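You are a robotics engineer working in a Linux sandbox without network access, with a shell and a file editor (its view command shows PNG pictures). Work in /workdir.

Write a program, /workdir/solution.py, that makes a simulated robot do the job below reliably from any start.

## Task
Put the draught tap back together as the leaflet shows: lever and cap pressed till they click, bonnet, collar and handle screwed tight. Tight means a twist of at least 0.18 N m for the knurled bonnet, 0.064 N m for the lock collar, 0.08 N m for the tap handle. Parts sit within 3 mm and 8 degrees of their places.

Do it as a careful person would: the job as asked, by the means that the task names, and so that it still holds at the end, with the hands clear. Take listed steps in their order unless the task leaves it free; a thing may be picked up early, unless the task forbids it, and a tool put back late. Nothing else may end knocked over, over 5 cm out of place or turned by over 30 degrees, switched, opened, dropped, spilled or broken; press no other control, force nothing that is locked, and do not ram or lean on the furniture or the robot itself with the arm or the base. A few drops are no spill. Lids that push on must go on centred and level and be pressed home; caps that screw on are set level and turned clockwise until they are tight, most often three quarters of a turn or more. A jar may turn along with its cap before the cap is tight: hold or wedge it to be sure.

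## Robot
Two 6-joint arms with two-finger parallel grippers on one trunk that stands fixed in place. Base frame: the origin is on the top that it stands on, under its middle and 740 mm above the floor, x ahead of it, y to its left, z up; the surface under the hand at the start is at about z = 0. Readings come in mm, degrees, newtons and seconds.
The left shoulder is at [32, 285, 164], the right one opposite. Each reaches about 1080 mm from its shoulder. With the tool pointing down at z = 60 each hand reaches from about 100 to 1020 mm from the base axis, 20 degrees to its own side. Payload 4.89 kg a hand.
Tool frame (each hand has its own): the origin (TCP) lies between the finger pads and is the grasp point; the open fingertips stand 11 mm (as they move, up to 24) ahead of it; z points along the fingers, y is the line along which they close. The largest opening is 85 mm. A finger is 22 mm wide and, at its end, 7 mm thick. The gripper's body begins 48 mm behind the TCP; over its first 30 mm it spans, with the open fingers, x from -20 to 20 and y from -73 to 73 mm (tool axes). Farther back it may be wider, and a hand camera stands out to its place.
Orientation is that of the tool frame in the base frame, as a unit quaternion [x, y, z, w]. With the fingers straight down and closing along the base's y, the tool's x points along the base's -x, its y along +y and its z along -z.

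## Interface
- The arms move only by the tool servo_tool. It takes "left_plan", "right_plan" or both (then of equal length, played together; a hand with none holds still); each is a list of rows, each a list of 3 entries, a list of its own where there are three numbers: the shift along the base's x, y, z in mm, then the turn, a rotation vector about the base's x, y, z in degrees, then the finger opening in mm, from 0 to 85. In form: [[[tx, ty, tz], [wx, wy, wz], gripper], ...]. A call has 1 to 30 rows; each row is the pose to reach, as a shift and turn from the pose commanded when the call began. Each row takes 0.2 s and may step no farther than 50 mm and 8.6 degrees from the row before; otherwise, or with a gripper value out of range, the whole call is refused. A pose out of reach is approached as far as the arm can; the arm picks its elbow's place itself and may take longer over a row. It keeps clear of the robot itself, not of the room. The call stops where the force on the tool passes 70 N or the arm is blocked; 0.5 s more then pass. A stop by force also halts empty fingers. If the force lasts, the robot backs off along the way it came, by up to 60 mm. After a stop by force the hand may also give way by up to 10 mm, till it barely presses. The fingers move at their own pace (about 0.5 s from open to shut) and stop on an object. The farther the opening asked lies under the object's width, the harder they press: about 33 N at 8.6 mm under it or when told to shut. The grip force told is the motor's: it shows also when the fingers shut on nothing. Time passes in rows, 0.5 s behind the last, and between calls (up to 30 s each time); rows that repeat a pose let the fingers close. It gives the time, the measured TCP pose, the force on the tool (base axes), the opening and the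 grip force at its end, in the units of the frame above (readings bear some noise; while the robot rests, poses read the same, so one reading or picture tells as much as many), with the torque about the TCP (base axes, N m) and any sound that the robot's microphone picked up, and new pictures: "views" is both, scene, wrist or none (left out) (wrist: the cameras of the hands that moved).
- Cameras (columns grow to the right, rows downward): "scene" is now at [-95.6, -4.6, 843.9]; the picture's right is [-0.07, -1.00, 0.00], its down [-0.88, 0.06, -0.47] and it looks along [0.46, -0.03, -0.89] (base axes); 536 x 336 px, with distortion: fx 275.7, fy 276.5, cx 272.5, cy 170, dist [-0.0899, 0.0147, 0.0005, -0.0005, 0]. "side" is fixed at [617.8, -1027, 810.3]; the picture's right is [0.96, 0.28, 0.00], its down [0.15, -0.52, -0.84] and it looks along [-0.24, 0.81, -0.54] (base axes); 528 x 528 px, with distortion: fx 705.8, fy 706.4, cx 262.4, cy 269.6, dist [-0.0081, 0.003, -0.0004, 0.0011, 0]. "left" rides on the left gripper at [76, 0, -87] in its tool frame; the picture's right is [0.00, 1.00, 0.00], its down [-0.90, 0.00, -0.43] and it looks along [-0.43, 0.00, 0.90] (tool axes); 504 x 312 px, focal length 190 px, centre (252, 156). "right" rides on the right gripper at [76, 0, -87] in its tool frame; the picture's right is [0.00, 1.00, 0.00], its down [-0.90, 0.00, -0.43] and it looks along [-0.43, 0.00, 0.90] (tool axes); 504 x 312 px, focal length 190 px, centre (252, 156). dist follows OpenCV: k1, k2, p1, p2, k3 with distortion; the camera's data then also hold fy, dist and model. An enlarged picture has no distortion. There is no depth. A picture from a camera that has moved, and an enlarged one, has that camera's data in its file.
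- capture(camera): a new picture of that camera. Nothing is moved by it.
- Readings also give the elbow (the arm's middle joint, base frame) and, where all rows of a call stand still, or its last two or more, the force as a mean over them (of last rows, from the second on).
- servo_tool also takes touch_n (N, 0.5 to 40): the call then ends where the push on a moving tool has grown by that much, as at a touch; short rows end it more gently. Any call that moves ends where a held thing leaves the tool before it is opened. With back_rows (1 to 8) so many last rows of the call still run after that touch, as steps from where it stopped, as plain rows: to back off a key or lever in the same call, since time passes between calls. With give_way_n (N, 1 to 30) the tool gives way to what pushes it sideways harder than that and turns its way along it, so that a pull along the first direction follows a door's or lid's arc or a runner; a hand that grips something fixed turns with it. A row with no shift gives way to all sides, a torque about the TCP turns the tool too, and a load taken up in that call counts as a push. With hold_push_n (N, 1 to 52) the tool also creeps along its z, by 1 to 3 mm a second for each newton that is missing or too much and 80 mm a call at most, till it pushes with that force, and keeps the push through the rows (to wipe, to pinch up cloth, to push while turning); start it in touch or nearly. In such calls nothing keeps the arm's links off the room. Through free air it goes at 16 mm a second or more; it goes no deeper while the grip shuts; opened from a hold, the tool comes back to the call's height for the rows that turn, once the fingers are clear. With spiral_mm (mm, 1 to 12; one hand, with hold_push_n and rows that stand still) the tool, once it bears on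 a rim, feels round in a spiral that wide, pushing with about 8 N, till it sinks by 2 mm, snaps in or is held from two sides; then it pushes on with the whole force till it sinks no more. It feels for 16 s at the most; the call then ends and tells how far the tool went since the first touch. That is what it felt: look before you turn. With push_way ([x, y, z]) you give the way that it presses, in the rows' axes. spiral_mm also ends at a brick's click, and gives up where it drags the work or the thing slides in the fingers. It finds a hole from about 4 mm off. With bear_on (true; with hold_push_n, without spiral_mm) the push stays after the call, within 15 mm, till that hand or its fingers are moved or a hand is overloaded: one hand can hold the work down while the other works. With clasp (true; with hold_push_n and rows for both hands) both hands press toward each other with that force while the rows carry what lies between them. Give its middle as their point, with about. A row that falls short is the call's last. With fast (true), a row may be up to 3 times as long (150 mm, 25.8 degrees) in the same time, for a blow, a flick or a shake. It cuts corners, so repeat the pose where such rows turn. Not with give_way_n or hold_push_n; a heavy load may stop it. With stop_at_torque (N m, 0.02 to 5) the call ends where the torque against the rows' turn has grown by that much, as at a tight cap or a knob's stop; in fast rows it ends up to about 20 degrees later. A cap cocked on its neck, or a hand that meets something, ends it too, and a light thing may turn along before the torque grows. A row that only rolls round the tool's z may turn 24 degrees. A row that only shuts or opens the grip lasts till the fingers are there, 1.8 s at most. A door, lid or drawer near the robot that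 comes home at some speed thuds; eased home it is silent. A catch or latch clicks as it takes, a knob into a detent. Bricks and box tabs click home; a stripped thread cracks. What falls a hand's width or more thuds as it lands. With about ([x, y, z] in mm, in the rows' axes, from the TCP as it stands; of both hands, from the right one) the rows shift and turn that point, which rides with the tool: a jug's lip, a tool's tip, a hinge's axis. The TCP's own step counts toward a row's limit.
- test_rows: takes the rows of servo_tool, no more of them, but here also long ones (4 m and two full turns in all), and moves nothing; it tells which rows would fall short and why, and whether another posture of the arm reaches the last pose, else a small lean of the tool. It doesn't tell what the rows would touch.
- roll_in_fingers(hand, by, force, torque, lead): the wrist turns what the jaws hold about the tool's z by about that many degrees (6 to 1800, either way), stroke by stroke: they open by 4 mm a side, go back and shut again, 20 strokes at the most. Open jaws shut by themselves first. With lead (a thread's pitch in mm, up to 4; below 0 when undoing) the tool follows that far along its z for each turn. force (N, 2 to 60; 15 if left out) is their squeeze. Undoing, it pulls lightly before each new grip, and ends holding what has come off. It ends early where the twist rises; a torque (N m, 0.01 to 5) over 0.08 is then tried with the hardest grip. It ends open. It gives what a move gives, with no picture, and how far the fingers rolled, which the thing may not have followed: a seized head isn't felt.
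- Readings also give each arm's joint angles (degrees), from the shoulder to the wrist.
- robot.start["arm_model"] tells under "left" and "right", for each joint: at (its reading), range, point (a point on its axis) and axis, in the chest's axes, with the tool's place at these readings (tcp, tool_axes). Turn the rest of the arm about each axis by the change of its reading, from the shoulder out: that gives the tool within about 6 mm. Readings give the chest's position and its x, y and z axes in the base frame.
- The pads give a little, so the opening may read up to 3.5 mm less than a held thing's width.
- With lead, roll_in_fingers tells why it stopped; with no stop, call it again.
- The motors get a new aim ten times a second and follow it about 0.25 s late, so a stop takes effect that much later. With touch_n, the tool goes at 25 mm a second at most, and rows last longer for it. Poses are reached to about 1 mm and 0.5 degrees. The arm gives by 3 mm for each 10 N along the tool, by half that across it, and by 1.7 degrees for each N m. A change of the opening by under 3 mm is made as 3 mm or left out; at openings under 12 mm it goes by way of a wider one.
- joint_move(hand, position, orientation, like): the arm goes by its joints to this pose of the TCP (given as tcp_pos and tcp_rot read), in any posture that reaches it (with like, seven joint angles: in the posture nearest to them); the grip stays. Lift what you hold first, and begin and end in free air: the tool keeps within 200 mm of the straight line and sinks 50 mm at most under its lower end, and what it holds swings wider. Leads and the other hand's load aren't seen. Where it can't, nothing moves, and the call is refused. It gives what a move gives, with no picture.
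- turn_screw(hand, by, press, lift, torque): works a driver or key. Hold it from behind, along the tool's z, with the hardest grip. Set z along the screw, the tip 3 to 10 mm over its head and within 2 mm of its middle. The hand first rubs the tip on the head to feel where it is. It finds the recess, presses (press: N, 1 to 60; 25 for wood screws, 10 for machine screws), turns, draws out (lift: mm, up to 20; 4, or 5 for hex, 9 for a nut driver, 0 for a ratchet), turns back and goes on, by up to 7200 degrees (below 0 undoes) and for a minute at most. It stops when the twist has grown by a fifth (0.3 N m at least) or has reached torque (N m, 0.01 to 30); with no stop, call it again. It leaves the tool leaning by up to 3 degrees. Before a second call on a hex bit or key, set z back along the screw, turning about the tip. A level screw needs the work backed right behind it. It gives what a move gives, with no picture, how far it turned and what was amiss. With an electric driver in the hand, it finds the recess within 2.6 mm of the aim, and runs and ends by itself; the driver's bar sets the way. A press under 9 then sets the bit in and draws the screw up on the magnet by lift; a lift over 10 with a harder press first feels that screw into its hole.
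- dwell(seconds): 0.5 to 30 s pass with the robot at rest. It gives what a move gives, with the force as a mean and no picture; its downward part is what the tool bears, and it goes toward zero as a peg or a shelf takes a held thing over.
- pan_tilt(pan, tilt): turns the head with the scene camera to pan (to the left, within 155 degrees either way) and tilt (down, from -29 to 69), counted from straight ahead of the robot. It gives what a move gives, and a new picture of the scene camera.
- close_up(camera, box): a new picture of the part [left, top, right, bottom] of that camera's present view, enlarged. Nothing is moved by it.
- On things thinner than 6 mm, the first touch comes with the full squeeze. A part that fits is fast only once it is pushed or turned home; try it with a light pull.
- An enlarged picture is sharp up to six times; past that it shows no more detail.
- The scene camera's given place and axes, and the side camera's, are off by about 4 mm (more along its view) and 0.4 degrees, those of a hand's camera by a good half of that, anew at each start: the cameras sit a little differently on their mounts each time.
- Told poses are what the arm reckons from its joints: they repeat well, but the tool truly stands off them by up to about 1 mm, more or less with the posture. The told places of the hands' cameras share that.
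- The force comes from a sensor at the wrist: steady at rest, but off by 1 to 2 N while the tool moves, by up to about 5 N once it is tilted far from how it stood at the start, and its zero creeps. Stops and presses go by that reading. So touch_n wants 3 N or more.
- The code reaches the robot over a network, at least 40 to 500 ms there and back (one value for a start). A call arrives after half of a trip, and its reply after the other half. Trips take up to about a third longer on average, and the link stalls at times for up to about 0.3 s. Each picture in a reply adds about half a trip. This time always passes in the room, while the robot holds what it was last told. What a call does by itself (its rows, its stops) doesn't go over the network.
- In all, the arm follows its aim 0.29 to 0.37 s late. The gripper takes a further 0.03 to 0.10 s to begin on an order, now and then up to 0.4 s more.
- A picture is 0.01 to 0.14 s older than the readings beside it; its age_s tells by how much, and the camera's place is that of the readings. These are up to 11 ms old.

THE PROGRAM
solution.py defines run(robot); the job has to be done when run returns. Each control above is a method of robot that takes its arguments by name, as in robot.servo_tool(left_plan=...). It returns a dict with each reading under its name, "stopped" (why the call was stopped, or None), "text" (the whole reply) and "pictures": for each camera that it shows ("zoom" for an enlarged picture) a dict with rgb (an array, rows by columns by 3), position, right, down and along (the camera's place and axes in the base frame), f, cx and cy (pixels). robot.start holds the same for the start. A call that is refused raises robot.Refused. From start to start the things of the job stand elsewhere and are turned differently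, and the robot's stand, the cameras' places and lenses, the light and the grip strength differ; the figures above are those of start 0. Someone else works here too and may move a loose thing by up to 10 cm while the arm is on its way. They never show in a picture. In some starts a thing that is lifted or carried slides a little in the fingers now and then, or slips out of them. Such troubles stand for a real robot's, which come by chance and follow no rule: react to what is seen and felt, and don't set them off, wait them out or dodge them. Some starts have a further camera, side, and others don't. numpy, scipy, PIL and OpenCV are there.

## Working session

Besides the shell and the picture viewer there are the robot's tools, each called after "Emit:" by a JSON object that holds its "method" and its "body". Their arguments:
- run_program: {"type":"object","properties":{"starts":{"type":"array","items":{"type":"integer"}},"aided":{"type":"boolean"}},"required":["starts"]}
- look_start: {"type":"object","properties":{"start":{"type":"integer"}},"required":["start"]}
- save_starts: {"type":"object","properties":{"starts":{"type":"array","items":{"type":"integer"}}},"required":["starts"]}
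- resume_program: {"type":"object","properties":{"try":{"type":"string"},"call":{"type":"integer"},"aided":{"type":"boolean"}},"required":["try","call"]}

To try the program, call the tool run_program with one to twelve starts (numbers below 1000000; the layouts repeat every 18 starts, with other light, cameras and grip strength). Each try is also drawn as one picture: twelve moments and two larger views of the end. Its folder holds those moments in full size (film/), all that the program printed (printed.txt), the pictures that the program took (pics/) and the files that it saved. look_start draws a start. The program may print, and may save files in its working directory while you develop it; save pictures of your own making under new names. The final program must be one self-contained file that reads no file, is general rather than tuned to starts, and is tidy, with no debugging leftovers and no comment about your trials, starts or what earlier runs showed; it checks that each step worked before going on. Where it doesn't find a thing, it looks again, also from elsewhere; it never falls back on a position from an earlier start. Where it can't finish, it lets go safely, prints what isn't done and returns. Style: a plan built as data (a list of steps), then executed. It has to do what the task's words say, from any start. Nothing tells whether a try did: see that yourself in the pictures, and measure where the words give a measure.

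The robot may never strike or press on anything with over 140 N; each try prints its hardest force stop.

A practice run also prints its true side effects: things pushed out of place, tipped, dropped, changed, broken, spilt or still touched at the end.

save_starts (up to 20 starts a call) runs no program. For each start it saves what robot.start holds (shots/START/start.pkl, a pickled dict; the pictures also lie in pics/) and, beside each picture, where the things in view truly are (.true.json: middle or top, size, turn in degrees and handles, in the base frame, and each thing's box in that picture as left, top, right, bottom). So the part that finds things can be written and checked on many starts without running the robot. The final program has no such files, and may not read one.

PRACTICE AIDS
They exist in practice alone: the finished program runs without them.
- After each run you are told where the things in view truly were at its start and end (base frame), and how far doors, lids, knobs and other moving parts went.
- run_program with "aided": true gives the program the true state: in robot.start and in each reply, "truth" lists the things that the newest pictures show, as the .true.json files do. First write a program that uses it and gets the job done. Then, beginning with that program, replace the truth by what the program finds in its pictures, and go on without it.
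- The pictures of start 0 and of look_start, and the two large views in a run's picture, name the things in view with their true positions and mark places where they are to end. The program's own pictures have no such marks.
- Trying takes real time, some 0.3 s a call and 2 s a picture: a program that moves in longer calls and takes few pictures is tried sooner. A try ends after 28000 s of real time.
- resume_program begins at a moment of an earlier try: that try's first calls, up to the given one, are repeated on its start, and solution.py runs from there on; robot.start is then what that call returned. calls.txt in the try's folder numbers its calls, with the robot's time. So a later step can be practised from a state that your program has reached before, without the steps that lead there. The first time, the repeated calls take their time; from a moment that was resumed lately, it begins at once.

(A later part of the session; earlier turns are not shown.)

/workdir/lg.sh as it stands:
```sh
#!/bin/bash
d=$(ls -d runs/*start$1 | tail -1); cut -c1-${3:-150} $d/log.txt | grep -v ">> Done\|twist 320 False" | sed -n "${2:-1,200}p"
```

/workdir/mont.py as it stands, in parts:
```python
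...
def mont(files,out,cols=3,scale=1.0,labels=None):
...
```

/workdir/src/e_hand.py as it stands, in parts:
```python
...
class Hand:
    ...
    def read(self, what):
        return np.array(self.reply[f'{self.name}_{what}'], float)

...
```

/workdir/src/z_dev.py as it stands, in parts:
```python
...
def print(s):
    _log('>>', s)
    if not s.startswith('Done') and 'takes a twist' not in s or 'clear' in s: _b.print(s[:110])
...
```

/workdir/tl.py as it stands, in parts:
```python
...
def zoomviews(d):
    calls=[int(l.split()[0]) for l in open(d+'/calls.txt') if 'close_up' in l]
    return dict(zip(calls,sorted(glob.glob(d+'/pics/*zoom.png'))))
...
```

```bash
cd /workdir && ./lg.sh 273 1,200 190; echo ------; ./lg.sh 274 1,200 190 | head -80; echo; ./lg.sh 279 1,200 170 | sed -n 25,100p
```

```text
[9 t7] survey {'leaflet': (array([434.5, 152.5]), np.int64(-4)), 'tap': (array([224.5,  70.5]), np.int64(0)), 'board': (array([ 204.5, -139.5]), np.int64(109))} 7
[31 t46] neck left [224.61  70.18 118.7 ] mount [ 2.53 -0.68 -0.65 -0.25  0.08  0.2 ]
[54 t79] neck right [224.97  70.06 119.  ] mount [-0.57 -0.45  2.42 -0.13 -0.02 -0.  ]
[60 t92] pick_out ball seat [177.63 208.44  -0.3 ] 28 mid [177.63 209.19  10.52] slant 179.6 yaw 12 score 0.49
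[62 t96]    grip cost 2062 room 24.9
[63 t96] pin_down mid [178.83 209.95   4.19] slant 180.0 yaw -138 score 0.37
[67 t103] took left yaw 30 lean -135 [-3.62  0.   20.43] F [ 1.1  1.6 -1.2] Tz 0.10 w 17.1 gf 41.4
[73 t115] put down [380.  258.9  54.7]
[76 t119] pick_out ball seat [379.95 280.4   -0.3 ] 28 None
[82 t131] pick_out ball seat [ 204.97 -139.94    9.7 ] 62 None
[87 t140] scan [379.95 280.4   12.8 ] 7
[91 t146] pick_out ball seat [324.34 217.08  -0.3 ] 28 None
[94 t150] scan [324.34 217.08   9.  ] 7
[97 t152] pick_out ball seat [248.47  70.06   7.7 ] 62 mid [297.15 112.99  16.59] slant 92.6 yaw -179 score 0.37
[100 t156] scan [334.97  70.06   0.  ] 7
[104 t165] pick_out ball seat [224.97  70.06   7.7 ] 35 None
[111 t171] survey {'leaflet': (array([434.97, 152.06]), np.int64(-4)), 'tap': (array([224.97,  70.06]), np.int64(0)), 'board': (array([ 204.97, -139.94]), np.int64(109))} 7
[114 t176] scan [170. 290.   0.] 7
[119 t184] scan [ 170. -290.    0.] 7
[122 t187] scan [120.   0.   0.] 7
[128 t198] scan [ 20. 150.   0.] 9
[135 t210] scan [  20. -150.    0.] 11
[141 t219] scan [400. 280.   0.] 11
[144 t224] pick_out ball seat [276.16 141.49  -0.3 ] 28 None
[147 t228] scan [276.16 141.49   9.  ] 11
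[152 t235] scan [ 400. -280.    0.] 11
[155 t238] scan [280.   0.   0.] 11
[160 t246] scan [260. 460.   0.] 11
[165 t252] scan [ 260. -460.    0.] 11
[170 t258] scan [580. 440.   0.] 11
[175 t265] scan [ 580. -440.    0.] 11
[182 t269] survey {'leaflet': (array([434.97, 152.06]), np.int64(-4)), 'tap': (array([224.97,  70.06]), np.int64(0)), 'board': (array([ 204.97, -139.94]), np.int64(109))} 11
[186 t277] pick_out ball seat [-30.79 160.76  -0.3 ] 28 None
[193 t291] pick_out ball seat [  50.22 -115.04   -0.3 ] 28 None
[197 t298]    ! test_rows left hand would fall short: row 11, 12, 13, 14 (row 11: the arm would meet the robot's body; short by 20.0 mm and 7.0 degrees; another posture of the arm reaches th
[201 t305] pick_out ball seat [-107.54   26.32   -0.3 ] 28 None
[204 t310] pick_out ball seat [ 228.39 -178.73    9.7 ] 28 mid [ 219.21 -172.98   17.27] slant 103.5 yaw -10 score 0.31
[205 t310]    ! test_rows right hand would fall short: row 6, 7, 8, 9 (row 6: the arm would meet the robot's body; short by 7.0 mm and 2.0 degrees; another posture of the arm reaches the las
[206 t310]    ! test_rows right hand would fall short: row 7, 8, 9 (row 7: the arm would meet the robot's body; short by 34.0 mm and 8.0 degrees; another posture of the arm reaches the last 
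[207 t310]    ! test_rows right hand would fall short: row 10, 11, 12 (row 10: the arm would meet the robot's body; short by 32.0 mm and 5.0 degrees; another posture of the arm reaches the l
[208 t310]    ! test_rows right hand would fall short: row 10, 11, 12 (row 10: the arm would meet the robot's body; short by 27.0 mm and 4.0 degrees; another posture of the arm reaches the l
[209 t310]    ! test_rows right hand would fall short: row 9, 10, 11, 12, 13 (row 9: the arm would meet the robot's body; short by 37.0 mm and 4.0 degrees; another posture of the arm reaches
[210 t310]    ! test_rows right hand would fall short: row 9, 10, 11, 12, 13 (row 9: the arm would meet the robot's body; short by 32.0 mm and 3.0 degrees; another posture of the arm reaches
[211 t310]    ! test_rows right hand would fall short: row 9, 10, 11, 12, 13 (row 9: the arm would meet the robot's body; short by 33.0 mm and 2.0 degrees; another posture of the arm reaches
[212 t310]    ! test_rows right hand would fall short: row 6, 7, 8, 9 (row 6: the arm would meet the robot's body; short by 7.0 mm and 2.0 degrees; another posture of the arm reaches the las
[213 t310]    ! test_rows right hand would fall short: row 7, 8, 9 (row 7: the arm would meet the robot's body; short by 34.0 mm and 8.0 degrees; another posture of the arm reaches the last 
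[214 t310]    ! test_rows right hand would fall short: row 8, 9, 10, 11, 12 (row 8: the arm would meet the robot's body; short by 11.0 mm and 2.0 degrees; another posture of the arm reaches 
[215 t310]    ! test_rows right hand would fall short: row 8, 9, 10, 11, 12 (row 8: the arm would meet the robot's body; short by 6.0 mm and 1.0 degrees; another posture of the arm reaches t
[216 t310]    ! test_rows right hand would fall short: row 8, 9, 10, 11, 12 (row 8: the arm would meet the robot's body; short by 27.0 mm and 3.0 degrees; another posture of the arm reaches 
[217 t310]    ! test_rows right hand would fall short: row 8, 9, 10, 11, 12 (row 8: the arm would meet the robot's body; short by 21.0 mm and 2.0 degrees; another posture of the arm reaches 
[218 t310]    ! test_rows right hand would fall short: row 6, 7, 8, 9 (row 6: the arm would meet the robot's body; short by 7.0 mm and 2.0 degrees; another posture of the arm reaches the las
[219 t310]    ! test_rows right hand would fall short: row 7, 8, 9 (row 7: the arm would meet the robot's body; short by 34.0 mm and 8.0 degrees; another posture of the arm reaches the last 
[220 t310]    ! test_rows right hand would fall short: row 9, 10, 11, 12, 13 (row 9: the arm would meet the robot's body; short by 30.0 mm and 1.0 degrees; another posture of the arm reaches
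[221 t310]    ! test_rows right hand would fall short: row 6, 7, 8, 9 (row 6: the arm would meet the robot's body; short by 4.0 mm and 1.0 degrees; another posture of the arm reaches the las
[222 t310]    ! test_rows right hand would fall short: row 7, 8, 9 (row 7: the arm would meet the robot's body; short by 33.0 mm and 7.0 degrees; another posture of the arm reaches the last 
[229 t327] pick_out ball seat [-110.46  -28.22   -0.3 ] 28 None
[233 t336] pick_out ball seat [186.49 -26.73  -0.3 ] 28 None
[237 t346]    ! test_rows right hand would fall short: row 8, 9 (row 8: the arm would meet the robot's body; short by 5.0 mm and 0.0 degrees; no clear posture reaches the last pose from here
[238 t346]    ! test_rows right hand would fall short: row 8, 9 (row 8: the arm would meet the robot's body; short by 4.0 mm and 0.0 degrees; no clear posture reaches the last pose from here
[241 t350] pick_out ball seat [ 117.35 -382.15   -0.3 ] 28 None
[244 t356]    ! test_rows left hand would fall short: row 8, 9 (row 8: the arm would meet the robot's body; short by 10.0 mm and 0.0 degrees; no clear posture reaches the last pose from here
[245 t356]    ! test_rows left hand would fall short: row 8, 9 (row 8: the arm would meet the robot's body; short by 10.0 mm and 0.0 degrees; no clear posture reaches the last pose from here
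[248 t361] pick_out ball seat [118.81 384.    -0.3 ] 28 None
[248 t361] >> Stopped: the ball seat cannot be found within reach. Not done: drop in the ball seat; press in the ball lever; put on the bearing cup; screw on the bonnet; screw on the lock co
[250 t366] real 251 s, cpu 32 s
------
[9 t6] survey {'leaflet': (array([536.5,  28.5]), np.int64(10)), 'tap': (array([338.5,  14.5]), np.int64(0)), 'board': (array([ 430.5, -169.5]), np.int64(81))} 7
[31 t46] neck left [324.24  19.84 118.7 ] mount [-0.93  0.87  5.03 -0.2   0.21 -0.25]
[55 t80] neck right [324.82  20.47 118.9 ] mount [ 0.46 -2.54  3.53 -0.07 -0.27 -0.06]
[59 t90] pick_out ball seat [410.95 -19.89  -0.4 ] 28 mid [408.61 -15.03   6.49] slant 0.4 yaw -139 score 0.71
[62 t98]    grip cost 1116 room 2.2
[63 t98] pin_down mid [409.01 -15.09   4.71] slant 0.0 yaw -176 score 0.70
[67 t104] took right yaw 0 lean 30 [-9.86  0.   28.97] F [0.1 0.3 0.5] Tz -0.01 w 16.8 gf 30.9
[72 t114] put down [ 226.2 -119.8   60.2]
[75 t119] pick_out ball seat [ 220.01 -119.9    -0.4 ] 28 mid [ 219.14 -119.75    6.33] slant 0.1 yaw 16 score 0.71
[77 t124]    grip cost 17 room 44.2
[78 t124] pin_down mid [ 219.18 -119.87    4.05] slant 0.0 yaw 75 score 0.62
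[82 t129] took right yaw -105 lean 0 [ 0.23  0.   28.05] F [-0.3  0.1  0.2] Tz 0.00 w 17.1 gf 30.9
[85 t132] in_fingers shift [ 0.   -0.   -0.11] lean 0.0 score 0.40
[85 t132]    true-est [-0.34 -0.57  0.06] tilt 0
[86 t135]   push 4 False h -1.84  F [-0.1  0.   0.7] Tz 0.01 w 17.1 gf 31.3
[87 t137]   push 3.5 True h -3.74  F [ 0.3 -0.6  1.2] Tz 0.00 w 17.1 gf 30.5
[87 t137] set on -3.74 (rest -4.0) off [-0.19 -0.5 ] F [ 0.3 -0.6  1.2] Tz 0.00 w 17.1 gf 30.5
[92 t142] on_tap seat -20 (array([325.,  20., 104.]), 0, 136.0)
[99 t155] pick_out ball lever [422.14 157.3   -0.4 ] 28 mid [417.94 154.81   5.31] slant 97.0 yaw -171 score 0.35
[99 t155] pick_out bonnet [417.94 154.81  -0.68] 8 None
[99 t155] pick_out cap [417.94 154.81  -0.68] 8 None
[103 t170]    grip cost 61 room 21.9
[104 t170] pin_down mid [417.47 154.93   4.98] slant 97.0 yaw -171 score 0.40
[108 t177] took left yaw -171 lean -45 [16.89  0.   48.13] F [ 0.   0.8 -1.7] Tz -0.07 w 8.4 gf 30.5
[111 t182] in_fingers shift [1.12 0.   1.13] lean 0.0 score 0.44
[111 t182]    true-est [ 0.28  0.11 -0.63] tilt 0
[112 t186]   push 4 False h -4.24  F [-0.3  0.7  1.6] Tz 0.14 w 8.4 gf 31.1
[113 t188]   push 3.5 True h -7.34  F [-0.5  0.8  2.8] Tz 0.15 w 8.4 gf 31.3
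[113 t188] set on -7.34 (rest -7.0) off [ 0.24 -0.23] F [-0.5  0.8  2.8] Tz 0.15 w 8.4 gf 31.3
[114 t190]    ! servo_tool heard: snap
[114 t190]   push 25 False h -21.07 heard: snap F [-2.3  1.7 21.1] Tz 0.08 w 8.4 gf 31.2
[120 t197] on_tap -0.38 true (array([325.,  20., 123.]), 1, 35.0) score 0.52 off [-0.26 -0.17] slant 0.7
[123 t200] pick_out bearing cup [449.46 -60.76  -0.4 ] 28 mid [450.36 -60.4    5.61] slant 0.7 yaw 49 score 0.67
[125 t205]    grip cost 17 room 12.3
[126 t205] pin_down mid [450.4  -60.45   4.64] slant 0.0 yaw 19 score 0.62
[130 t211] took left yaw -165 lean -0 [-0.17  0.   28.46] F [0.1 0.4 0. ] Tz 0.02 w 17.1 gf 31.2
[133 t214] in_fingers shift [-0.    0.   -0.23] lean 0.0 score 0.57
[133 t214]    true-est [0.89 0.27 0.26] tilt 0
[135 t220]   push 4 False h -0.64  F [-0.2  0.8  0.6] Tz 0.05 w 17.1 gf 31.1
[136 t222]   push 3.5 True h -2.64  F [0.1 0.9 0.7] Tz 0.04 w 17.1 gf 30.4
[136 t222] set on -2.64 (rest -3.0) off [ 0.22 -0.17] F [0.1 0.9 0.7] Tz 0.04 w 17.1 gf 30.4
[141 t227] on_tap 0.02 true (array([325.,  20., 120.]), 0, 116.0) score 0.53 off [ 0.13 -0.38] slant 0.0
[144 t231] pick_out bonnet [129.28 138.08  -0.4 ] 28 mid [130.2  135.1    7.23] slant 1.5 yaw 145 score 0.49
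[146 t235]    grip cost 30 room 29.1
[147 t235] pin_down mid [129.9  135.15   9.2 ] slant 0.0 yaw -6 score 0.55
[151 t242] took left yaw -195 lean -0 [ 0.21  0.   25.6 ] F [-0.5  0.2 -0.3] Tz -0.01 w 30.0 gf 30.9
[156 t253] in_fingers shift [ 0.  -0.   0.2] lean 0.0 score 0.51
[156 t253]    true-est [ 0.05 -0.48 -0.1 ] tilt 0
[158 t260]   push 4 False h -0.40  F [-0.3  0.1  0.7] Tz 0.03 w 30.0 gf 30.7
[159 t262]   push 3.5 True h -3.00  F [-0.2  1.3  0.8] Tz 0.04 w 30.0 gf 30.5
[159 t262] set on -3.00 (rest -2.5) off [0.29 0.35] F [-0.2  1.3  0.8] Tz 0.04 w 30.0 gf 30.5
[184 t323]   twist 23 True h -9.1 F [0.7 0.1 0.4] Tz -0.23 w 29.7 gf 30.7 
[189 t328]   twist 1 True h -9.0 F [-0.3  0.4  0.9] Tz -0.16 w 29.7 gf 30.9 
[195 t335]   tighten [0.24 0.23]
[197 t338] >> bonnet: it takes a twist of 0.23 N m
[200 t340] on_tap -0.32 true (array([325.,  20., 118.]), 0, -178.0) score 0.57 off [0.01 0.1 ] slant 0.4
[203 t344] pick_out lock collar [314.99 187.41  -0.4 ] 28 mid [316.95 186.06   5.44] slant 0.2 yaw -13 score 0.77
[205 t348]    grip cost 20 room 41.9
[206 t348] pin_down mid [316.9  186.06   4.17] slant 0.0 yaw -63 score 0.70
[210 t354] took left yaw 120 lean 0 [-0.06  0.   25.73] F [ 0.  -0.1 -0.4] Tz 0.01 w 19.6 gf 30.6
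[213 t357] in_fingers shift [-0.    0.    0.05] lean 0.0 score 0.63
[213 t357]    true-est [ 1.06 -0.19 -0.68] tilt 0
[214 t361]   push 4 False h 19.52  F [0.3 0.  0.6] Tz 0.02 w 19.6 gf 31.1
[215 t363]   push 3.5 True h 16.22  F [0.5 0.5 1.6] Tz 0.03 w 19.6 gf 30.6
[215 t363] set on 16.22 (rest 16.8) off [0.35 0.85] F [0.5 0.5 1.6] Tz 0.03 w 19.6 gf 30.6
[237 t417]   twist 160 True h 11.3 F [ 1.  -0.2  0.1] Tz -0.05 w 19.3 gf 30.7 
[241 t423]   twist 7 True h 11.5 F [0.3 0.7 0.7] Tz -0.11 w 19.9 gf 30.6 
[249 t432]   tighten [0.14 0.11 0.22 0.16]
[251 t435] >> lock collar: it takes a twist of 0.16 N m
[254 t436] on_tap -0.06 true (array([325.,  20., 134.]), 0, 76.0) score 0.67 off [ 0.03 -0.21] slant 0.0
[260 t447] pick_out handle [ 417.7  -202.49    9.6 ] 28 mid [ 409.32 -196.94   57.42] slant 0.6 yaw 17 score 0.64
[262 t451]    grip cost 23 room 38.5
[263 t451] pin_down mid [ 409.51 -196.79   57.23] slant 0.0 yaw -53 score 0.45
[267 t461] took right yaw -120 lean 0 [-0.63  0.   78.97] F [ 0.2  0.  -0.2] Tz 0.01 w 22.4 gf 30.3
[272 t472] in_fingers shift [ 0.    0.   -0.72] lean 0.0 score 0.36
[272 t472]    true-est [-0.58 -0.59 -0.16] tilt 0
[273 t476]   push 4 False h 29.54  F [ 0.2 -0.2  0. ] Tz 0.03 w 22.4 gf 30.9
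[274 t478]   push 3.5 True h 26.54  F [ 1.3 -2.   0.8] Tz 0.04 w 22.4 gf 31.2
[274 t478] set on 26.54 (rest 27.2) off [0.44 0.03] F [ 1.3 -2.   0.8] Tz 0.04 w 22.4 gf 31.2
[300 t540]   twist 107 True h 20.3 F [0.5 0.9 0.6] Tz -0.10 w 22.1 gf 31.5 

[116 t191] pick_out ball lever [117.71 384.21  -0.5 ] 28 None
[116 t191] scan [117.71 384.21   9.  ] 6
[122 t205] scan [  20. -150.    0.] 7
[123 t205]    ! test_rows right hand would fall short: row 8, 9 (row 8: the arm would meet the robot's body; short by 10.0 mm and 0.0 degrees; no clear posture reaches th
[124 t205]    ! test_rows right hand would fall short: row 8, 9 (row 8: the arm would meet the robot's body; short by 10.0 mm and 0.0 degrees; no clear posture reaches th
[127 t211] pick_out ball lever [ 116.72 -382.59   -0.5 ] 28 None
[127 t211] scan [ 116.72 -382.59    9.  ] 7
[132 t221] scan [400. 280.   0.] 7
[137 t229] scan [ 400. -280.    0.] 8
[140 t233] scan [280.   0.   0.] 9
[143 t239] pick_out ball lever [281.6  -64.79  -0.5 ] 28 mid [294.24 -61.09   5.6 ] slant 112.9 yaw -160 score 0.40
[143 t239] pick_out bonnet [294.24 -61.09  -6.03] 8 None
[143 t239] pick_out cap [294.24 -61.09  -6.03] 8 None
[147 t256]    grip cost 1101 room 8.0
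[148 t256] pin_down mid [293.16 -61.    10.46] slant 112.7 yaw -159 score 0.50
[152 t264] took right yaw 201 lean -61 [29.17  0.   44.3 ] F [0.2 0.4 0.1] Tz -0.04 w 6.4 gf 29.5
[157 t275] put down [197.6 -52.7  56.1]
[160 t279] pick_out ball lever [220.18 -39.61  -0.5 ] 28 mid [218.44 -35.87   4.51] slant 97.0 yaw -146 score 0.38
[160 t279] pick_out bonnet [218.44 -35.87  -1.46] 8 None
[160 t279] pick_out cap [218.44 -35.87  -1.46] 8 None
[163 t290]    grip cost 1009 room 17.6
[164 t290] pin_down mid [218.61 -36.15   5.72] slant 97.0 yaw -146 score 0.43
[168 t298] took right yaw 34 lean 97 [-30.36  -0.    16.53] F [-0.1  0.6 -0.2] Tz -0.01 w 8.5 gf 31.2
[173 t308] put down [214.7 -43.1  55.1]
[176 t312] pick_out ball lever [220.37 -39.76  -0.5 ] 28 mid [222.57 -42.99   4.69] slant 96.9 yaw -154 score 0.38
[176 t312] pick_out bonnet [222.57 -42.99  -1.31] 8 None
[176 t312] pick_out cap [222.57 -42.99  -1.31] 8 None
[180 t331]    grip cost 61 room 6.1
[181 t331] pin_down mid [221.83 -43.37   4.88] slant 97.0 yaw -154 score 0.42
[185 t339] took right yaw 206 lean -45 [17.37 -0.   47.63] F [0.  0.8 0.2] Tz -0.08 w 8.5 gf 30.8
[189 t346] in_fingers shift [ 1.31 -0.    1.3 ] lean 0.0 score 0.42
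[189 t346]    true-est [ 0.12  0.01 -1.47] tilt 1
[190 t350]   push 4 False h -4.25  F [0.  0.7 0.1] Tz 0.08 w 8.5 gf 31.1
[191 t352]   push 3.5 True h -8.05  F [-0.2  0.7  1.1] Tz 0.07 w 8.5 gf 30.9
[191 t352] set on -8.05 (rest -7.0) off [ 0.07 -0.12] F [-0.2  0.7  1.1] Tz 0.07 w 8.5 gf 30.9
[192 t355]    ! servo_tool heard: snap
[192 t355]   push 25 False h -22.21 heard: snap F [-2.1  0.  15.5] Tz 0.11 w 8.5 gf 30.7
[198 t363] on_tap -0.9 true (array([325., -30., 123.]), 1, -5.0) score 0.40 off [-0.33 -0.09] slant 0.8
[201 t367] pick_out bearing cup [ 178.79 -103.79   -0.5 ] 28 mid [ 179.92 -105.1     5.74] slant 0.6 yaw 8 score 0.61
[203 t372]    grip cost 17 room 34.3
[204 t372] pin_down mid [ 179.86 -105.14    4.32] slant 0.0 yaw -152 score 0.57
[208 t380] took right yaw 195 lean 0 [ 0.55 -0.   28.28] F [-0.2  0.6  0. ] Tz 0.01 w 16.8 gf 31.1
[211 t383] in_fingers shift [ 0.   -0.   -0.46] lean 0.0 score 0.49
[211 t383]    true-est [-0.19  0.02  0.08] tilt 0
[213 t390]   push 4 False h -0.42  F [-0.3  0.5  0.6] Tz 0.02 w 16.8 gf 31.0
[214 t393]   push 3.5 True h -2.92  F [-0.1  0.5  1.2] Tz 0.02 w 16.8 gf 30.8
[214 t393] set on -2.92 (rest -3.0) off [-0.06  0.03] F [-0.1  0.5  1.2] Tz 0.02 w 16.8 gf 30.8
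[219 t398] on_tap -0.28 true (array([325., -30., 120.]), 1, 55.0) score 0.44 off [0.01 0.15] slant 0.0
[225 t413] pick_out bonnet [188.7   68.28  -0.5 ] 28 None
[226 t413]    ! test_rows left hand would fall short: row 6, 7, 8 (row 6: the arm would meet the robot's body; short by 9.0 mm and 0.0 degrees; no clear posture reaches t
[227 t413]    ! test_rows left hand would fall short: row 7, 8 (row 7: the arm would meet the robot's body; short by 12.0 mm and 0.0 degrees; no clear posture reaches the
[230 t418] pick_out bonnet [117.71 384.21  -0.5 ] 28 None
[233 t425]    ! test_rows right hand would fall short: row 8, 9 (row 8: the arm would meet the robot's body; short by 6.0 mm and 0.0 degrees; no clear posture reaches the
[234 t425]    ! test_rows right hand would fall short: row 8, 9 (row 8: the arm would meet the robot's body; short by 7.0 mm and 0.0 degrees; no clear posture reaches the
[237 t432] pick_out bonnet [ 116.72 -382.59   -0.5 ] 28 None
[237 t432] scan [ 116.72 -382.59    9.  ] 7
[237 t432] scan [117.71 384.21   9.  ] 7
[240 t437] pick_out bonnet [ 446.96 -215.87    9.5 ] 62 mid [ 429.64 -190.79   18.14] slant 0.2 yaw 142 score 0.19
[240 t437] pick_out cap [ 429.64 -190.79    9.1 ] 8 None
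[242 t446]    grip cost 90 room 2.3
[243 t446] pin_down None
[243 t446] >> bonnet: the bonnet is no longer as it was seen; looking again
[246 t450] pick_out bonnet [ 429.64 -190.79    9.5 ] 28 mid [ 430.01 -188.93   15.38] slant 178.8 yaw 158 score 0.21
[246 t450] pick_out cap [ 430.01 -188.93    6.27] 8 None
[248 t457]    grip cost 2135 room 2.7
[249 t457] pin_down mid [ 429.55 -188.07   18.92] slant 0.0 yaw -145 score 0.22
[251 t465]    grip cost 90 room 2.3
[252 t465] pin_down None
[252 t465] >> bonnet: the bonnet is no longer as it was seen; looking again
[255 t470] pick_out bonnet [ 430.01 -188.93    9.5 ] 28 None
[258 t474] pick_out bonnet [ 430.01 -188.93    9.5 ] 28 mid [ 430.04 -188.94   15.4 ] slant 179.0 yaw 141 score 0.22
[258 t474] pick_out cap [ 430.04 -188.94    6.31] 8 None
[260 t481]    grip cost 2135 room 2.7
[261 t481] pin_down mid [ 429.61 -187.98   19.1 ] slant 0.0 yaw -151 score 0.23
[263 t488]    grip cost 90 room 2.3
[264 t488] pin_down None
```

View /workdir/runs/069_start273/film.png

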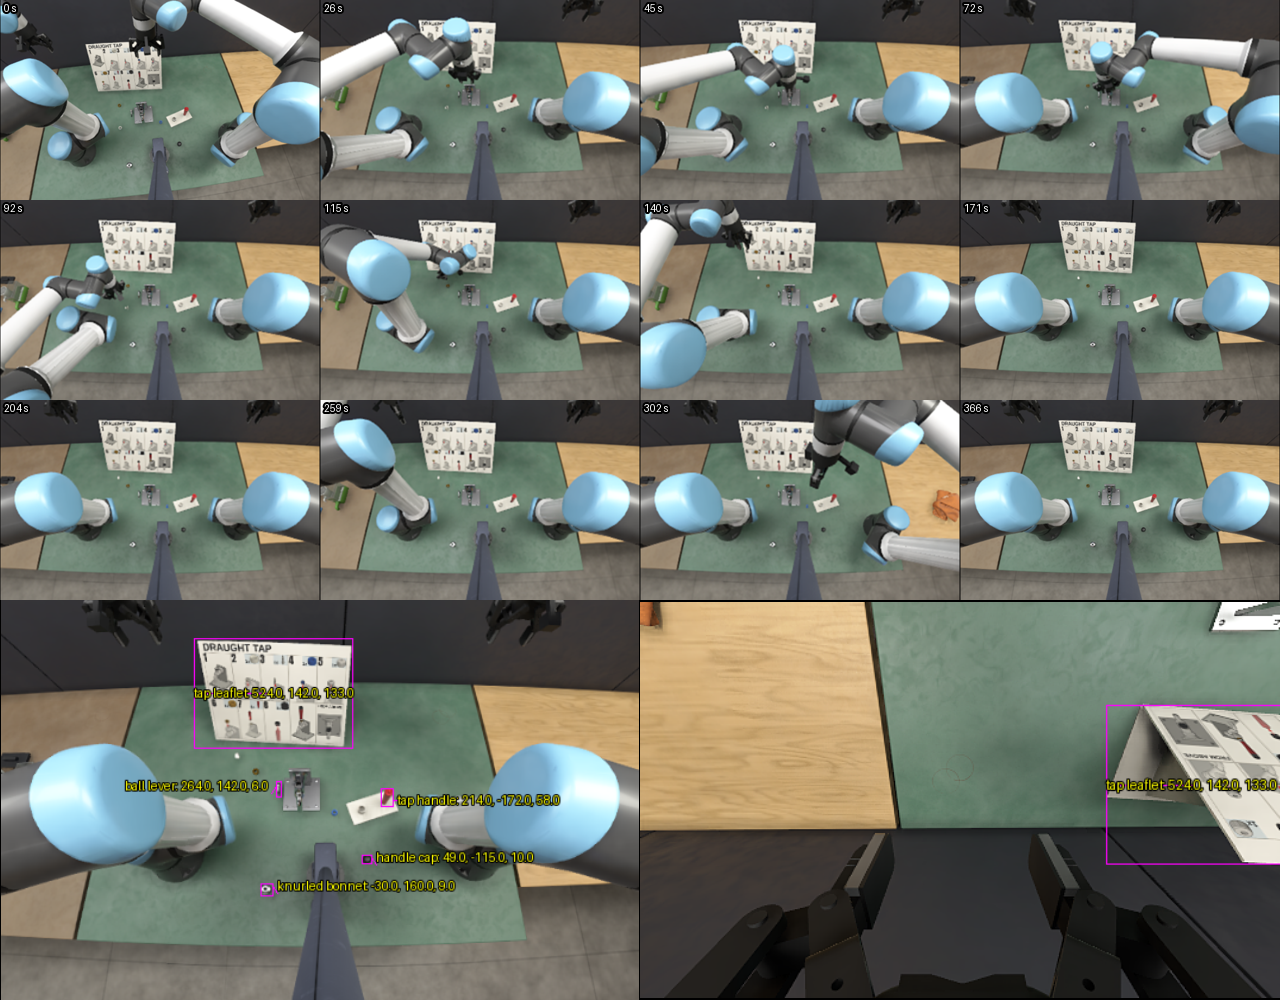

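```bash
cd /workdir && ls runs/069_start273 runs/069_start273/pics | head -90; cat ov.py; cat tl.py; cat src/b_vision.py
```

```text
runs/069_start273:
calls.txt
film
film.png
log.txt
o01_pick.png
o02_pin.png
o03_pick.png
o04_pick.png
o05_pick.png
o06_pick.png
o07_pick.png
o08_pick.png
o09_pick.png
o10_pick.png
o11_pick.png
o12_pick.png
o13_pick.png
o14_pick.png
o15_pick.png
o16_pick.png
pics
printed.txt
solution.py

runs/069_start273/pics:
000_left.json
000_left.png
000_right.json
000_right.png
000_scene.json
000_scene.png
000_side.json
000_side.png
006_scene.json
006_scene.png
007_zoom.json
007_zoom.png
008_zoom.json
008_zoom.png
009_zoom.json
009_zoom.png
010_zoom.json
010_zoom.png
014_zoom.json
014_zoom.png
019_zoom.json
019_zoom.png
022_zoom.json
022_zoom.png
026_zoom.json
026_zoom.png
029_zoom.json
029_zoom.png
033_zoom.json
033_zoom.png
044_zoom.json
044_zoom.png
047_zoom.json
047_zoom.png
050_zoom.json
050_zoom.png
054_zoom.json
054_zoom.png
057_zoom.json
057_zoom.png
061_zoom.json
061_zoom.png
073_zoom.json
073_zoom.png
076_zoom.json
076_zoom.png
093_zoom.json
093_zoom.png
101_zoom.json
101_zoom.png
107_zoom.json
107_zoom.png
111_zoom.json
111_zoom.png
115_zoom.json
115_zoom.png
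118_zoom.json
118_zoom.png
122_zoom.json
122_zoom.png
127_zoom.json
127_zoom.png
130_scene.json
130_scene.png
import sys,glob
from mont import mont
d=sorted(glob.glob('runs/*'+sys.argv[1]))[-1]; f=sorted(glob.glob(d+'/o[0-9]*.png'),key=lambda s:int(s.split('/o')[-1].split('_')[0]))
f=eval('f['+(sys.argv[2] if len(sys.argv)>2 else ':')+']')
mont(f,'v/a.png',min(len(f),int(sys.argv[3]) if len(sys.argv)>3 else 7),float(sys.argv[4]) if len(sys.argv)>4 else 1)
import glob,re,sys,os,pickle,json
for f in 'a_base b_vision c_map d_things e_hand f_sight g_job'.split(): exec(open(f'src/{f}.py').read())
from geo import load
np.set_printoptions(precision=2,suppress=True,linewidth=200)
PARTS={p.name:p for p in (SEAT,LEVER,CUP,BONNET,COLLAR,HANDLE,CAP)}
def nums(s): return [float(x) for x in re.findall(r'-?\d+\.?\d*',s)]
def logof(d): return open(d+'/log.txt' if os.path.exists(d+'/log.txt') else d+'/printed.txt').read().splitlines()
def zoomviews(d):
    calls=[int(l.split()[0]) for l in open(d+'/calls.txt') if 'close_up' in l]
    return dict(zip(calls,sorted(glob.glob(d+'/pics/*zoom.png'))))
def run_info(d):
    L=logof(d); M={l.split()[3]:np.array(nums(l.split('mount')[1])) for l in L if ' neck ' in l and 'mount' in l}
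    N={l.split()[3]:np.array(nums(l.split('mount')[0].split(l.split()[3])[1])) for l in L if ' neck ' in l and 'mount' in l}
    return L,M,N
# ---------------------------------------------------------------- vision

FAIR, GOOD = .22, .42   # how well a shape's edges must fit a picture


class View:
    """A picture with its camera; mount is the camera's error (mm and degrees, in its own axes)."""

    def __init__(self, pic, mount=np.zeros(6)):
        self.pic, self.rgb, self.dist = pic, np.ascontiguousarray(pic['rgb']), pic.get('dist')
        told = np.array([pic['right'], pic['down'], pic['along']], float).T
        self.eye = np.array(pic['position'], float) + told @ mount[:3]
        self.axes = told @ Rot.from_rotvec(mount[3:], degrees=True).as_matrix()
        self.f = np.array([pic['f'], pic.get('fy', pic['f'])], float)
        self.c, self.veils = np.array([pic['cx'], pic['cy']], float), []
        self.clear = np.pad(np.ones(np.subtract(self.rgb.shape[:2], 6), np.uint8), 3)

    def hide(self, solids):
        """Leaves out what the picture shows of these solids."""
        for solid in solids:
            corners = self.project(solid.corners()).clip(-9999, 9999).astype(np.int32)
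            cv2.fillConvexPoly(self.clear, cv2.convexHull(corners), 0)

    def pixel(self, point):
        """The length that a pixel covers at a point."""
        return np.linalg.norm(self.eye - point) / self.f[0]

    def project(self, points):
        q = (np.asarray(points, float) - self.eye) @ self.axes
        xy = q[..., :2] / np.maximum(q[..., 2:], 1e-3)
        if self.dist is not None:
            r2 = np.minimum((xy ** 2).sum(-1, keepdims=True), 2.5)
            xy = xy * (1 + self.dist[0] * r2 + self.dist[1] * r2 ** 2)
        return self.c + self.f * xy

    def sees(self, points):
        uv = self.project(points).clip(0, np.array(self.rgb.shape[1::-1]) - 1).astype(int)
        return self.clear[uv[..., 1], uv[..., 0]] > 0

    def sample(self, points):
        uv = (self.project(points) - .5).astype(np.float32)
        return cv2.remap(self.rgb, uv[..., 0], uv[..., 1], cv2.INTER_LINEAR, borderMode=cv2.BORDER_REPLICATE)

    def onto(self, points, origin, normal=UP):
        """Where the lines of sight through the points meet a plane."""
        d = np.asarray(points, float) - self.eye
        return self.eye + d * (((origin - self.eye) @ normal) / (d @ normal))[..., None]


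class Shape:
    """A turned part, given by its closed outline of (radius, height), anticlockwise."""

    def __init__(self, outline, faint=()):
        self.p = np.array(outline, float)
        self.step = np.roll(self.p, -1, 0) - self.p
        self.normal = unit(self.step[:, ::-1] * [1, -1])
        self.sharp = (self.normal * np.roll(self.normal, 1, 0)).sum(1) < .88
        self.sharp[list(faint)] = False
        self.radius, self.low, self.height = self.p[:, 0].max(), self.p[:, 1].min(), self.p[:, 1].max()
        solid = np.zeros((int((self.height - self.low) * 10) + 9, int(self.radius * 10) + 5), np.uint8)
        cv2.fillPoly(solid, [np.round((self.p - [0, self.low - .4]) * 10).astype(np.int32)], 1)
        self.solid = cv2.erode(solid, np.ones((3, 3), np.uint8)) > 0

    def edges(self, base, axis, eye, gap=.6):
        """Points and tangents of the creases and outlines that the eye sees, each place in its view counted once."""
        frame = np.array([*across(axis), axis])
        e = frame @ (eye - base)
        far, toward = np.hypot(e[0], e[1]) + 1e-6, np.arctan2(e[1], e[0])
        offset = self.normal[:, 1] * (e[2] - self.p[:, 1]) - self.normal[:, 0] * self.p[:, 0]
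        points, tangents = [], []
        for i, (r, z) in enumerate(self.p):
            t = np.linspace(0, 2 * np.pi, int(2 * np.pi * r / gap), endpoint=False)
            front = [self.normal[k, 0] * far * np.cos(t - toward) + offset[k] > 0 for k in (i - 1, i)]
            t = t[(front[0] != front[1]) | (self.sharp[i] & front[0])]
            points.append(np.c_[r * np.cos(t), r * np.sin(t), z + 0 * t])
            tangents.append(np.c_[-np.sin(t), np.cos(t), 0 * t])
            if r + self.step[i, 0] / 2 > .5 and abs(offset[i]) < abs(self.normal[i, 0]) * far:
                n = max(1, int(np.linalg.norm(self.step[i]) / gap))
                line = self.p[i] + np.outer((np.arange(n) + .5) / n, self.step[i])
                for t in toward + np.arccos(-offset[i] / (self.normal[i, 0] * far)) * np.array([1, -1]):
                    side = np.array([[np.cos(t), np.sin(t), 0], [0, 0, 1]])
                    points.append(line @ side)
                    tangents.append(np.tile(unit(self.step[i]) @ side, (n, 1)))
        points, tangents = np.vstack(points), np.vstack(tangents)
        ray = points[:, None] + unit(e - points)[:, None] * np.arange(.5, 45, .7)[:, None]
        col = np.minimum(np.hypot(ray[..., 0], ray[..., 1]) * 10 + .5, self.solid.shape[1] - 1).astype(int)
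        row = np.clip((ray[..., 2] - self.low + .45) * 10, 0, self.solid.shape[0] - 1).astype(int)
        shown = np.flatnonzero(~self.solid[row, col].any(1))
        cells = np.round(unit(points[shown] - e) @ np.transpose(across(unit(e))) * np.linalg.norm(e) / (.8 * gap))
        shown = shown[np.unique(cells @ [1, 1000], return_index=True)[1]]
        return base + points[shown] @ frame, tangents[shown] @ frame


class Patch:
    """The edge directions in a picture round a point, on a plane that faces the camera."""

    def __init__(self, view, centre, half, res):
        self.view, self.centre, self.res, self.n = view, np.asarray(centre, float), res, int(half / res)
        self.normal = unit(view.eye - centre)
        self.basis = np.array(across(self.normal))
        ticks = np.arange(-self.n, self.n + 1) * res
        grid = self.centre + np.stack(np.meshgrid(ticks, ticks), -1) @ self.basis
        blur = max(res, .7 * view.pixel(centre))
        log = cv2.GaussianBlur(np.log(view.sample(grid).astype(np.float32) + 12), (0, 0), blur / res)
        gx, gy = cv2.Sobel(log, -1, 1, 0) * (blur / res / 8), cv2.Sobel(log, -1, 0, 1) * (blur / res / 8)
        size = np.sqrt((gx * gx + gy * gy).mean(2)) + 1e-6
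        weight = view.sees(grid) / (size * (size + .04))
        self.field = ((gy * gy - gx * gx).mean(2) * weight, -2 * (gx * gy).mean(2) * weight)

    def flat(self, points):
        return (self.view.onto(points, self.centre, self.normal) - self.centre) @ self.basis.T / self.res

    def agreement(self, points, tangents, anchor):
        """For each place of the anchor, how well the picture's edges run along the model's."""
        at = self.flat(points)
        d = self.flat(points + .1 * tangents) - at
        twice, at = 2 * np.arctan2(d[:, 1], d[:, 0]), at - self.flat(anchor)
        m = int(np.abs(at).max()) + 2
        cell, part = np.floor(at).astype(int) + m, at - np.floor(at)
        score = 0
        for field, value in zip(self.field, (np.cos(twice), np.sin(twice))):
            kernel = np.zeros((2 * m + 1, 2 * m + 1), np.float32)
            for dx, dy in np.ndindex(2, 2):
                share = np.abs((1 - dx - part[:, 0]) * (1 - dy - part[:, 1]))
                np.add.at(kernel, (cell[:, 1] + dy, cell[:, 0] + dx), share * value / len(at))
            score = score + cv2.filter2D(field.astype(np.float32), -1, kernel, borderType=cv2.BORDER_CONSTANT)
        return score

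    def boldness(self, shape, pose, anchor):
        """For each place of the anchor, how much busier the picture is within the shape's outline than round it."""
        ring = CIRCLE @ across(pose.axis)
        rings = np.array([self.flat(pose.at(h) + r * ring) for r, h in shape.p]) - self.flat(anchor)
        m = int(np.abs(rings).max() + 5 / self.res) + 1
        outside = np.ones((2 * m + 1, 2 * m + 1), np.uint8)
        for pair in zip(rings, rings[1:]):
            cv2.fillConvexPoly(outside, cv2.convexHull(np.round(np.vstack(pair) + m).astype(np.int32)), 0)
        away = cv2.distanceTransform(outside, cv2.DIST_L2, 3) * self.res
        inner, outer = away == 0, (away > 1.5) & (away < 5)
        return cv2.filter2D(np.hypot(*self.field), -1, (inner / inner.sum() - outer / outer.sum()).astype(np.float32))

    def best(self, score, reach):
        """The highest score within reach of the middle, and its place."""
        k = min(self.n, int(reach / self.res))
        score = score[self.n - k:self.n + k + 1, self.n - k:self.n + k + 1]
        y, x = np.unravel_index(score.argmax(), score.shape)
        return float(score[y, x]), self.centre + (np.array([x, y]) - k) * self.res @ self.basis


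def snap(view, points, tangents, reach):
    """The picture's nearest edge beside each model point: its place, the way across it and its weight."""
    normals = unit(np.cross(tangents, view.eye - points))
    blur = max(.08, .7 * view.pixel(points[0]))
    s = np.arange(-reach - 3 * blur, reach + 3 * blur, .03)
    line = points[:, None] + normals[:, None] * s[:, None]
    log = sum(np.log(view.sample(line + tangents[:, None] * t).astype(np.float32) + 12) for t in (-.25, 0, .25)) / 3
    slope = np.linalg.norm(gaussian_filter1d(log, blur / .03, axis=1, order=1), axis=2) * blur / .03
    strength = slope / (slope + .06) * ((slope >= np.roll(slope, 1, 1)) & (slope > np.roll(slope, -1, 1)))
    best = (strength * np.exp(-(s / reach) ** 2) * (np.abs(s) < reach)).argmax(1)
    each = np.arange(len(points))
    clear = np.all([view.sees(points)] + [veil.distance(points) > 0 for veil in view.veils], axis=0)
    return line[each, best], normals, strength[each, best] * clear


@dataclass
class Pose:
    """A turned part's place: the middle of its base, and its axis from there."""
    base: np.ndarray
    axis: np.ndarray
    score: float = 0.

    def at(self, height):
        return self.base + height * self.axis

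    def flipped(self, height):
        return Pose(self.at(height), -self.axis, self.score)

    def out_of(self, pos, rot):
        return Pose(pos + rot @ self.base, rot @ self.axis, self.score)

    def into(self, pos, rot):
        return Pose((self.base - pos) @ rot, self.axis @ rot, self.score)


def match(view, shape, poses, reach, res, bold=0):
    """Slides each pose across the view to where it fits best, and sorts them; bold is the weight of boldness."""
    middle = (shape.low + shape.height) / 2
    half = reach + np.hypot(shape.radius, shape.height - middle) + (7 if bold else 3)
    patch, found = Patch(view, poses[0].at(middle), half, res), []
    for pose in poses:
        anchor = pose.at(middle)
        scores = patch.agreement(*shape.edges(pose.base, pose.axis, view.eye), anchor)
        score, seen = patch.best(scores + bold * patch.boldness(shape, pose, anchor) if bold else scores, reach)
        found.append(Pose(pose.base + view.onto(seen, anchor) - anchor, pose.axis, score))
    return sorted(found, key=lambda pose: -pose.score)


def refine(views, shape, pose, spread, frame=np.eye(3)):
    """Fits a pose to the views' edges; spread tells how far it may shift along and turn about the frame's axes."""
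    middle, x = (shape.low + shape.height) / 2, np.zeros(6)

    def changed(y):
        axis = turn(*frame @ y[3:]) @ pose.axis
        return pose.at(middle) + frame @ y[:3] - middle * axis, axis

    for reach in (.8, .5, .3):
        base, axis = changed(x)
        edges = [shape.edges(base, axis, view.eye) for view in views]
        seen = [(points, *snap(view, points, tangents, reach)) for view, (points, tangents) in zip(views, edges)]
        points, found, normals, weight = (np.concatenate(a) for a in zip(*seen))

        def miss(y):
            b, a = changed(y)
            return ((b + Rot.from_rotvec(np.cross(axis, a)).apply(points - base) - found) * normals).sum(1)

        x = least_squares(lambda y: np.r_[miss(y) * weight / .15, 3 * y / spread], x, loss='soft_l1').x
    return Pose(*changed(x), float((weight * np.exp(-(miss(x) / .2) ** 2)).mean()))


def meeting(eyes, points):
    """The point nearest to the lines of sight from the eyes through the points."""
    sideways = [np.eye(3) - np.outer(d, d) for d in unit(np.subtract(points, eyes))]
    return np.linalg.solve(sum(sideways), sum(m @ eye for m, eye in zip(sideways, eyes)))
```

```bash
cd /workdir && cat mont.py | head -30; python - <<'E'
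exec(open('tl.py').read())
d='runs/069_start273'
z=zoomviews(d); print(list(z.items())[14:24])
from mont import mont
ks=[k for k in z if k in (60,63,76,87)]
mont([z[k] for k in ks]+[d+'/o01_pick.png',d+'/o02_pin.png'],'v/a.png',2,1)
E
```

```text
import sys, cv2, numpy as np
def mont(files,out,cols=3,scale=1.0,labels=None):
    ims=[cv2.imread(f) if isinstance(f,str) else f for f in files]
    ims=[cv2.resize(i,None,fx=scale,fy=scale,interpolation=cv2.INTER_CUBIC if scale>1 else cv2.INTER_AREA) if scale!=1 else i.copy() for i in ims]
    h=max(i.shape[0] for i in ims); w=max(i.shape[1] for i in ims)
    rows=(len(ims)+cols-1)//cols
    M=np.zeros((rows*h,cols*w,3),np.uint8)
    for k,i in enumerate(ims):
        r,c=divmod(k,cols); M[r*h:r*h+i.shape[0],c*w:c*w+i.shape[1]]=i
        l=labels[k] if labels else (files[k].split('/')[-1] if isinstance(files[k],str) else str(k))
        cv2.putText(M,str(l),(c*w+3,r*h+14),0,0.45,(0,255,255),1)
    cv2.imwrite(out,M)
if __name__=='__main__':
    mont(sys.argv[4:],sys.argv[1],int(sys.argv[2]),float(sys.argv[3]))
[(48, 'runs/069_start273/pics/057_zoom.png'), (51, 'runs/069_start273/pics/061_zoom.png'), (60, 'runs/069_start273/pics/073_zoom.png'), (63, 'runs/069_start273/pics/076_zoom.png'), (76, 'runs/069_start273/pics/093_zoom.png'), (82, 'runs/069_start273/pics/101_zoom.png'), (87, 'runs/069_start273/pics/107_zoom.png'), (91, 'runs/069_start273/pics/111_zoom.png'), (94, 'runs/069_start273/pics/115_zoom.png'), (97, 'runs/069_start273/pics/118_zoom.png')]
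```

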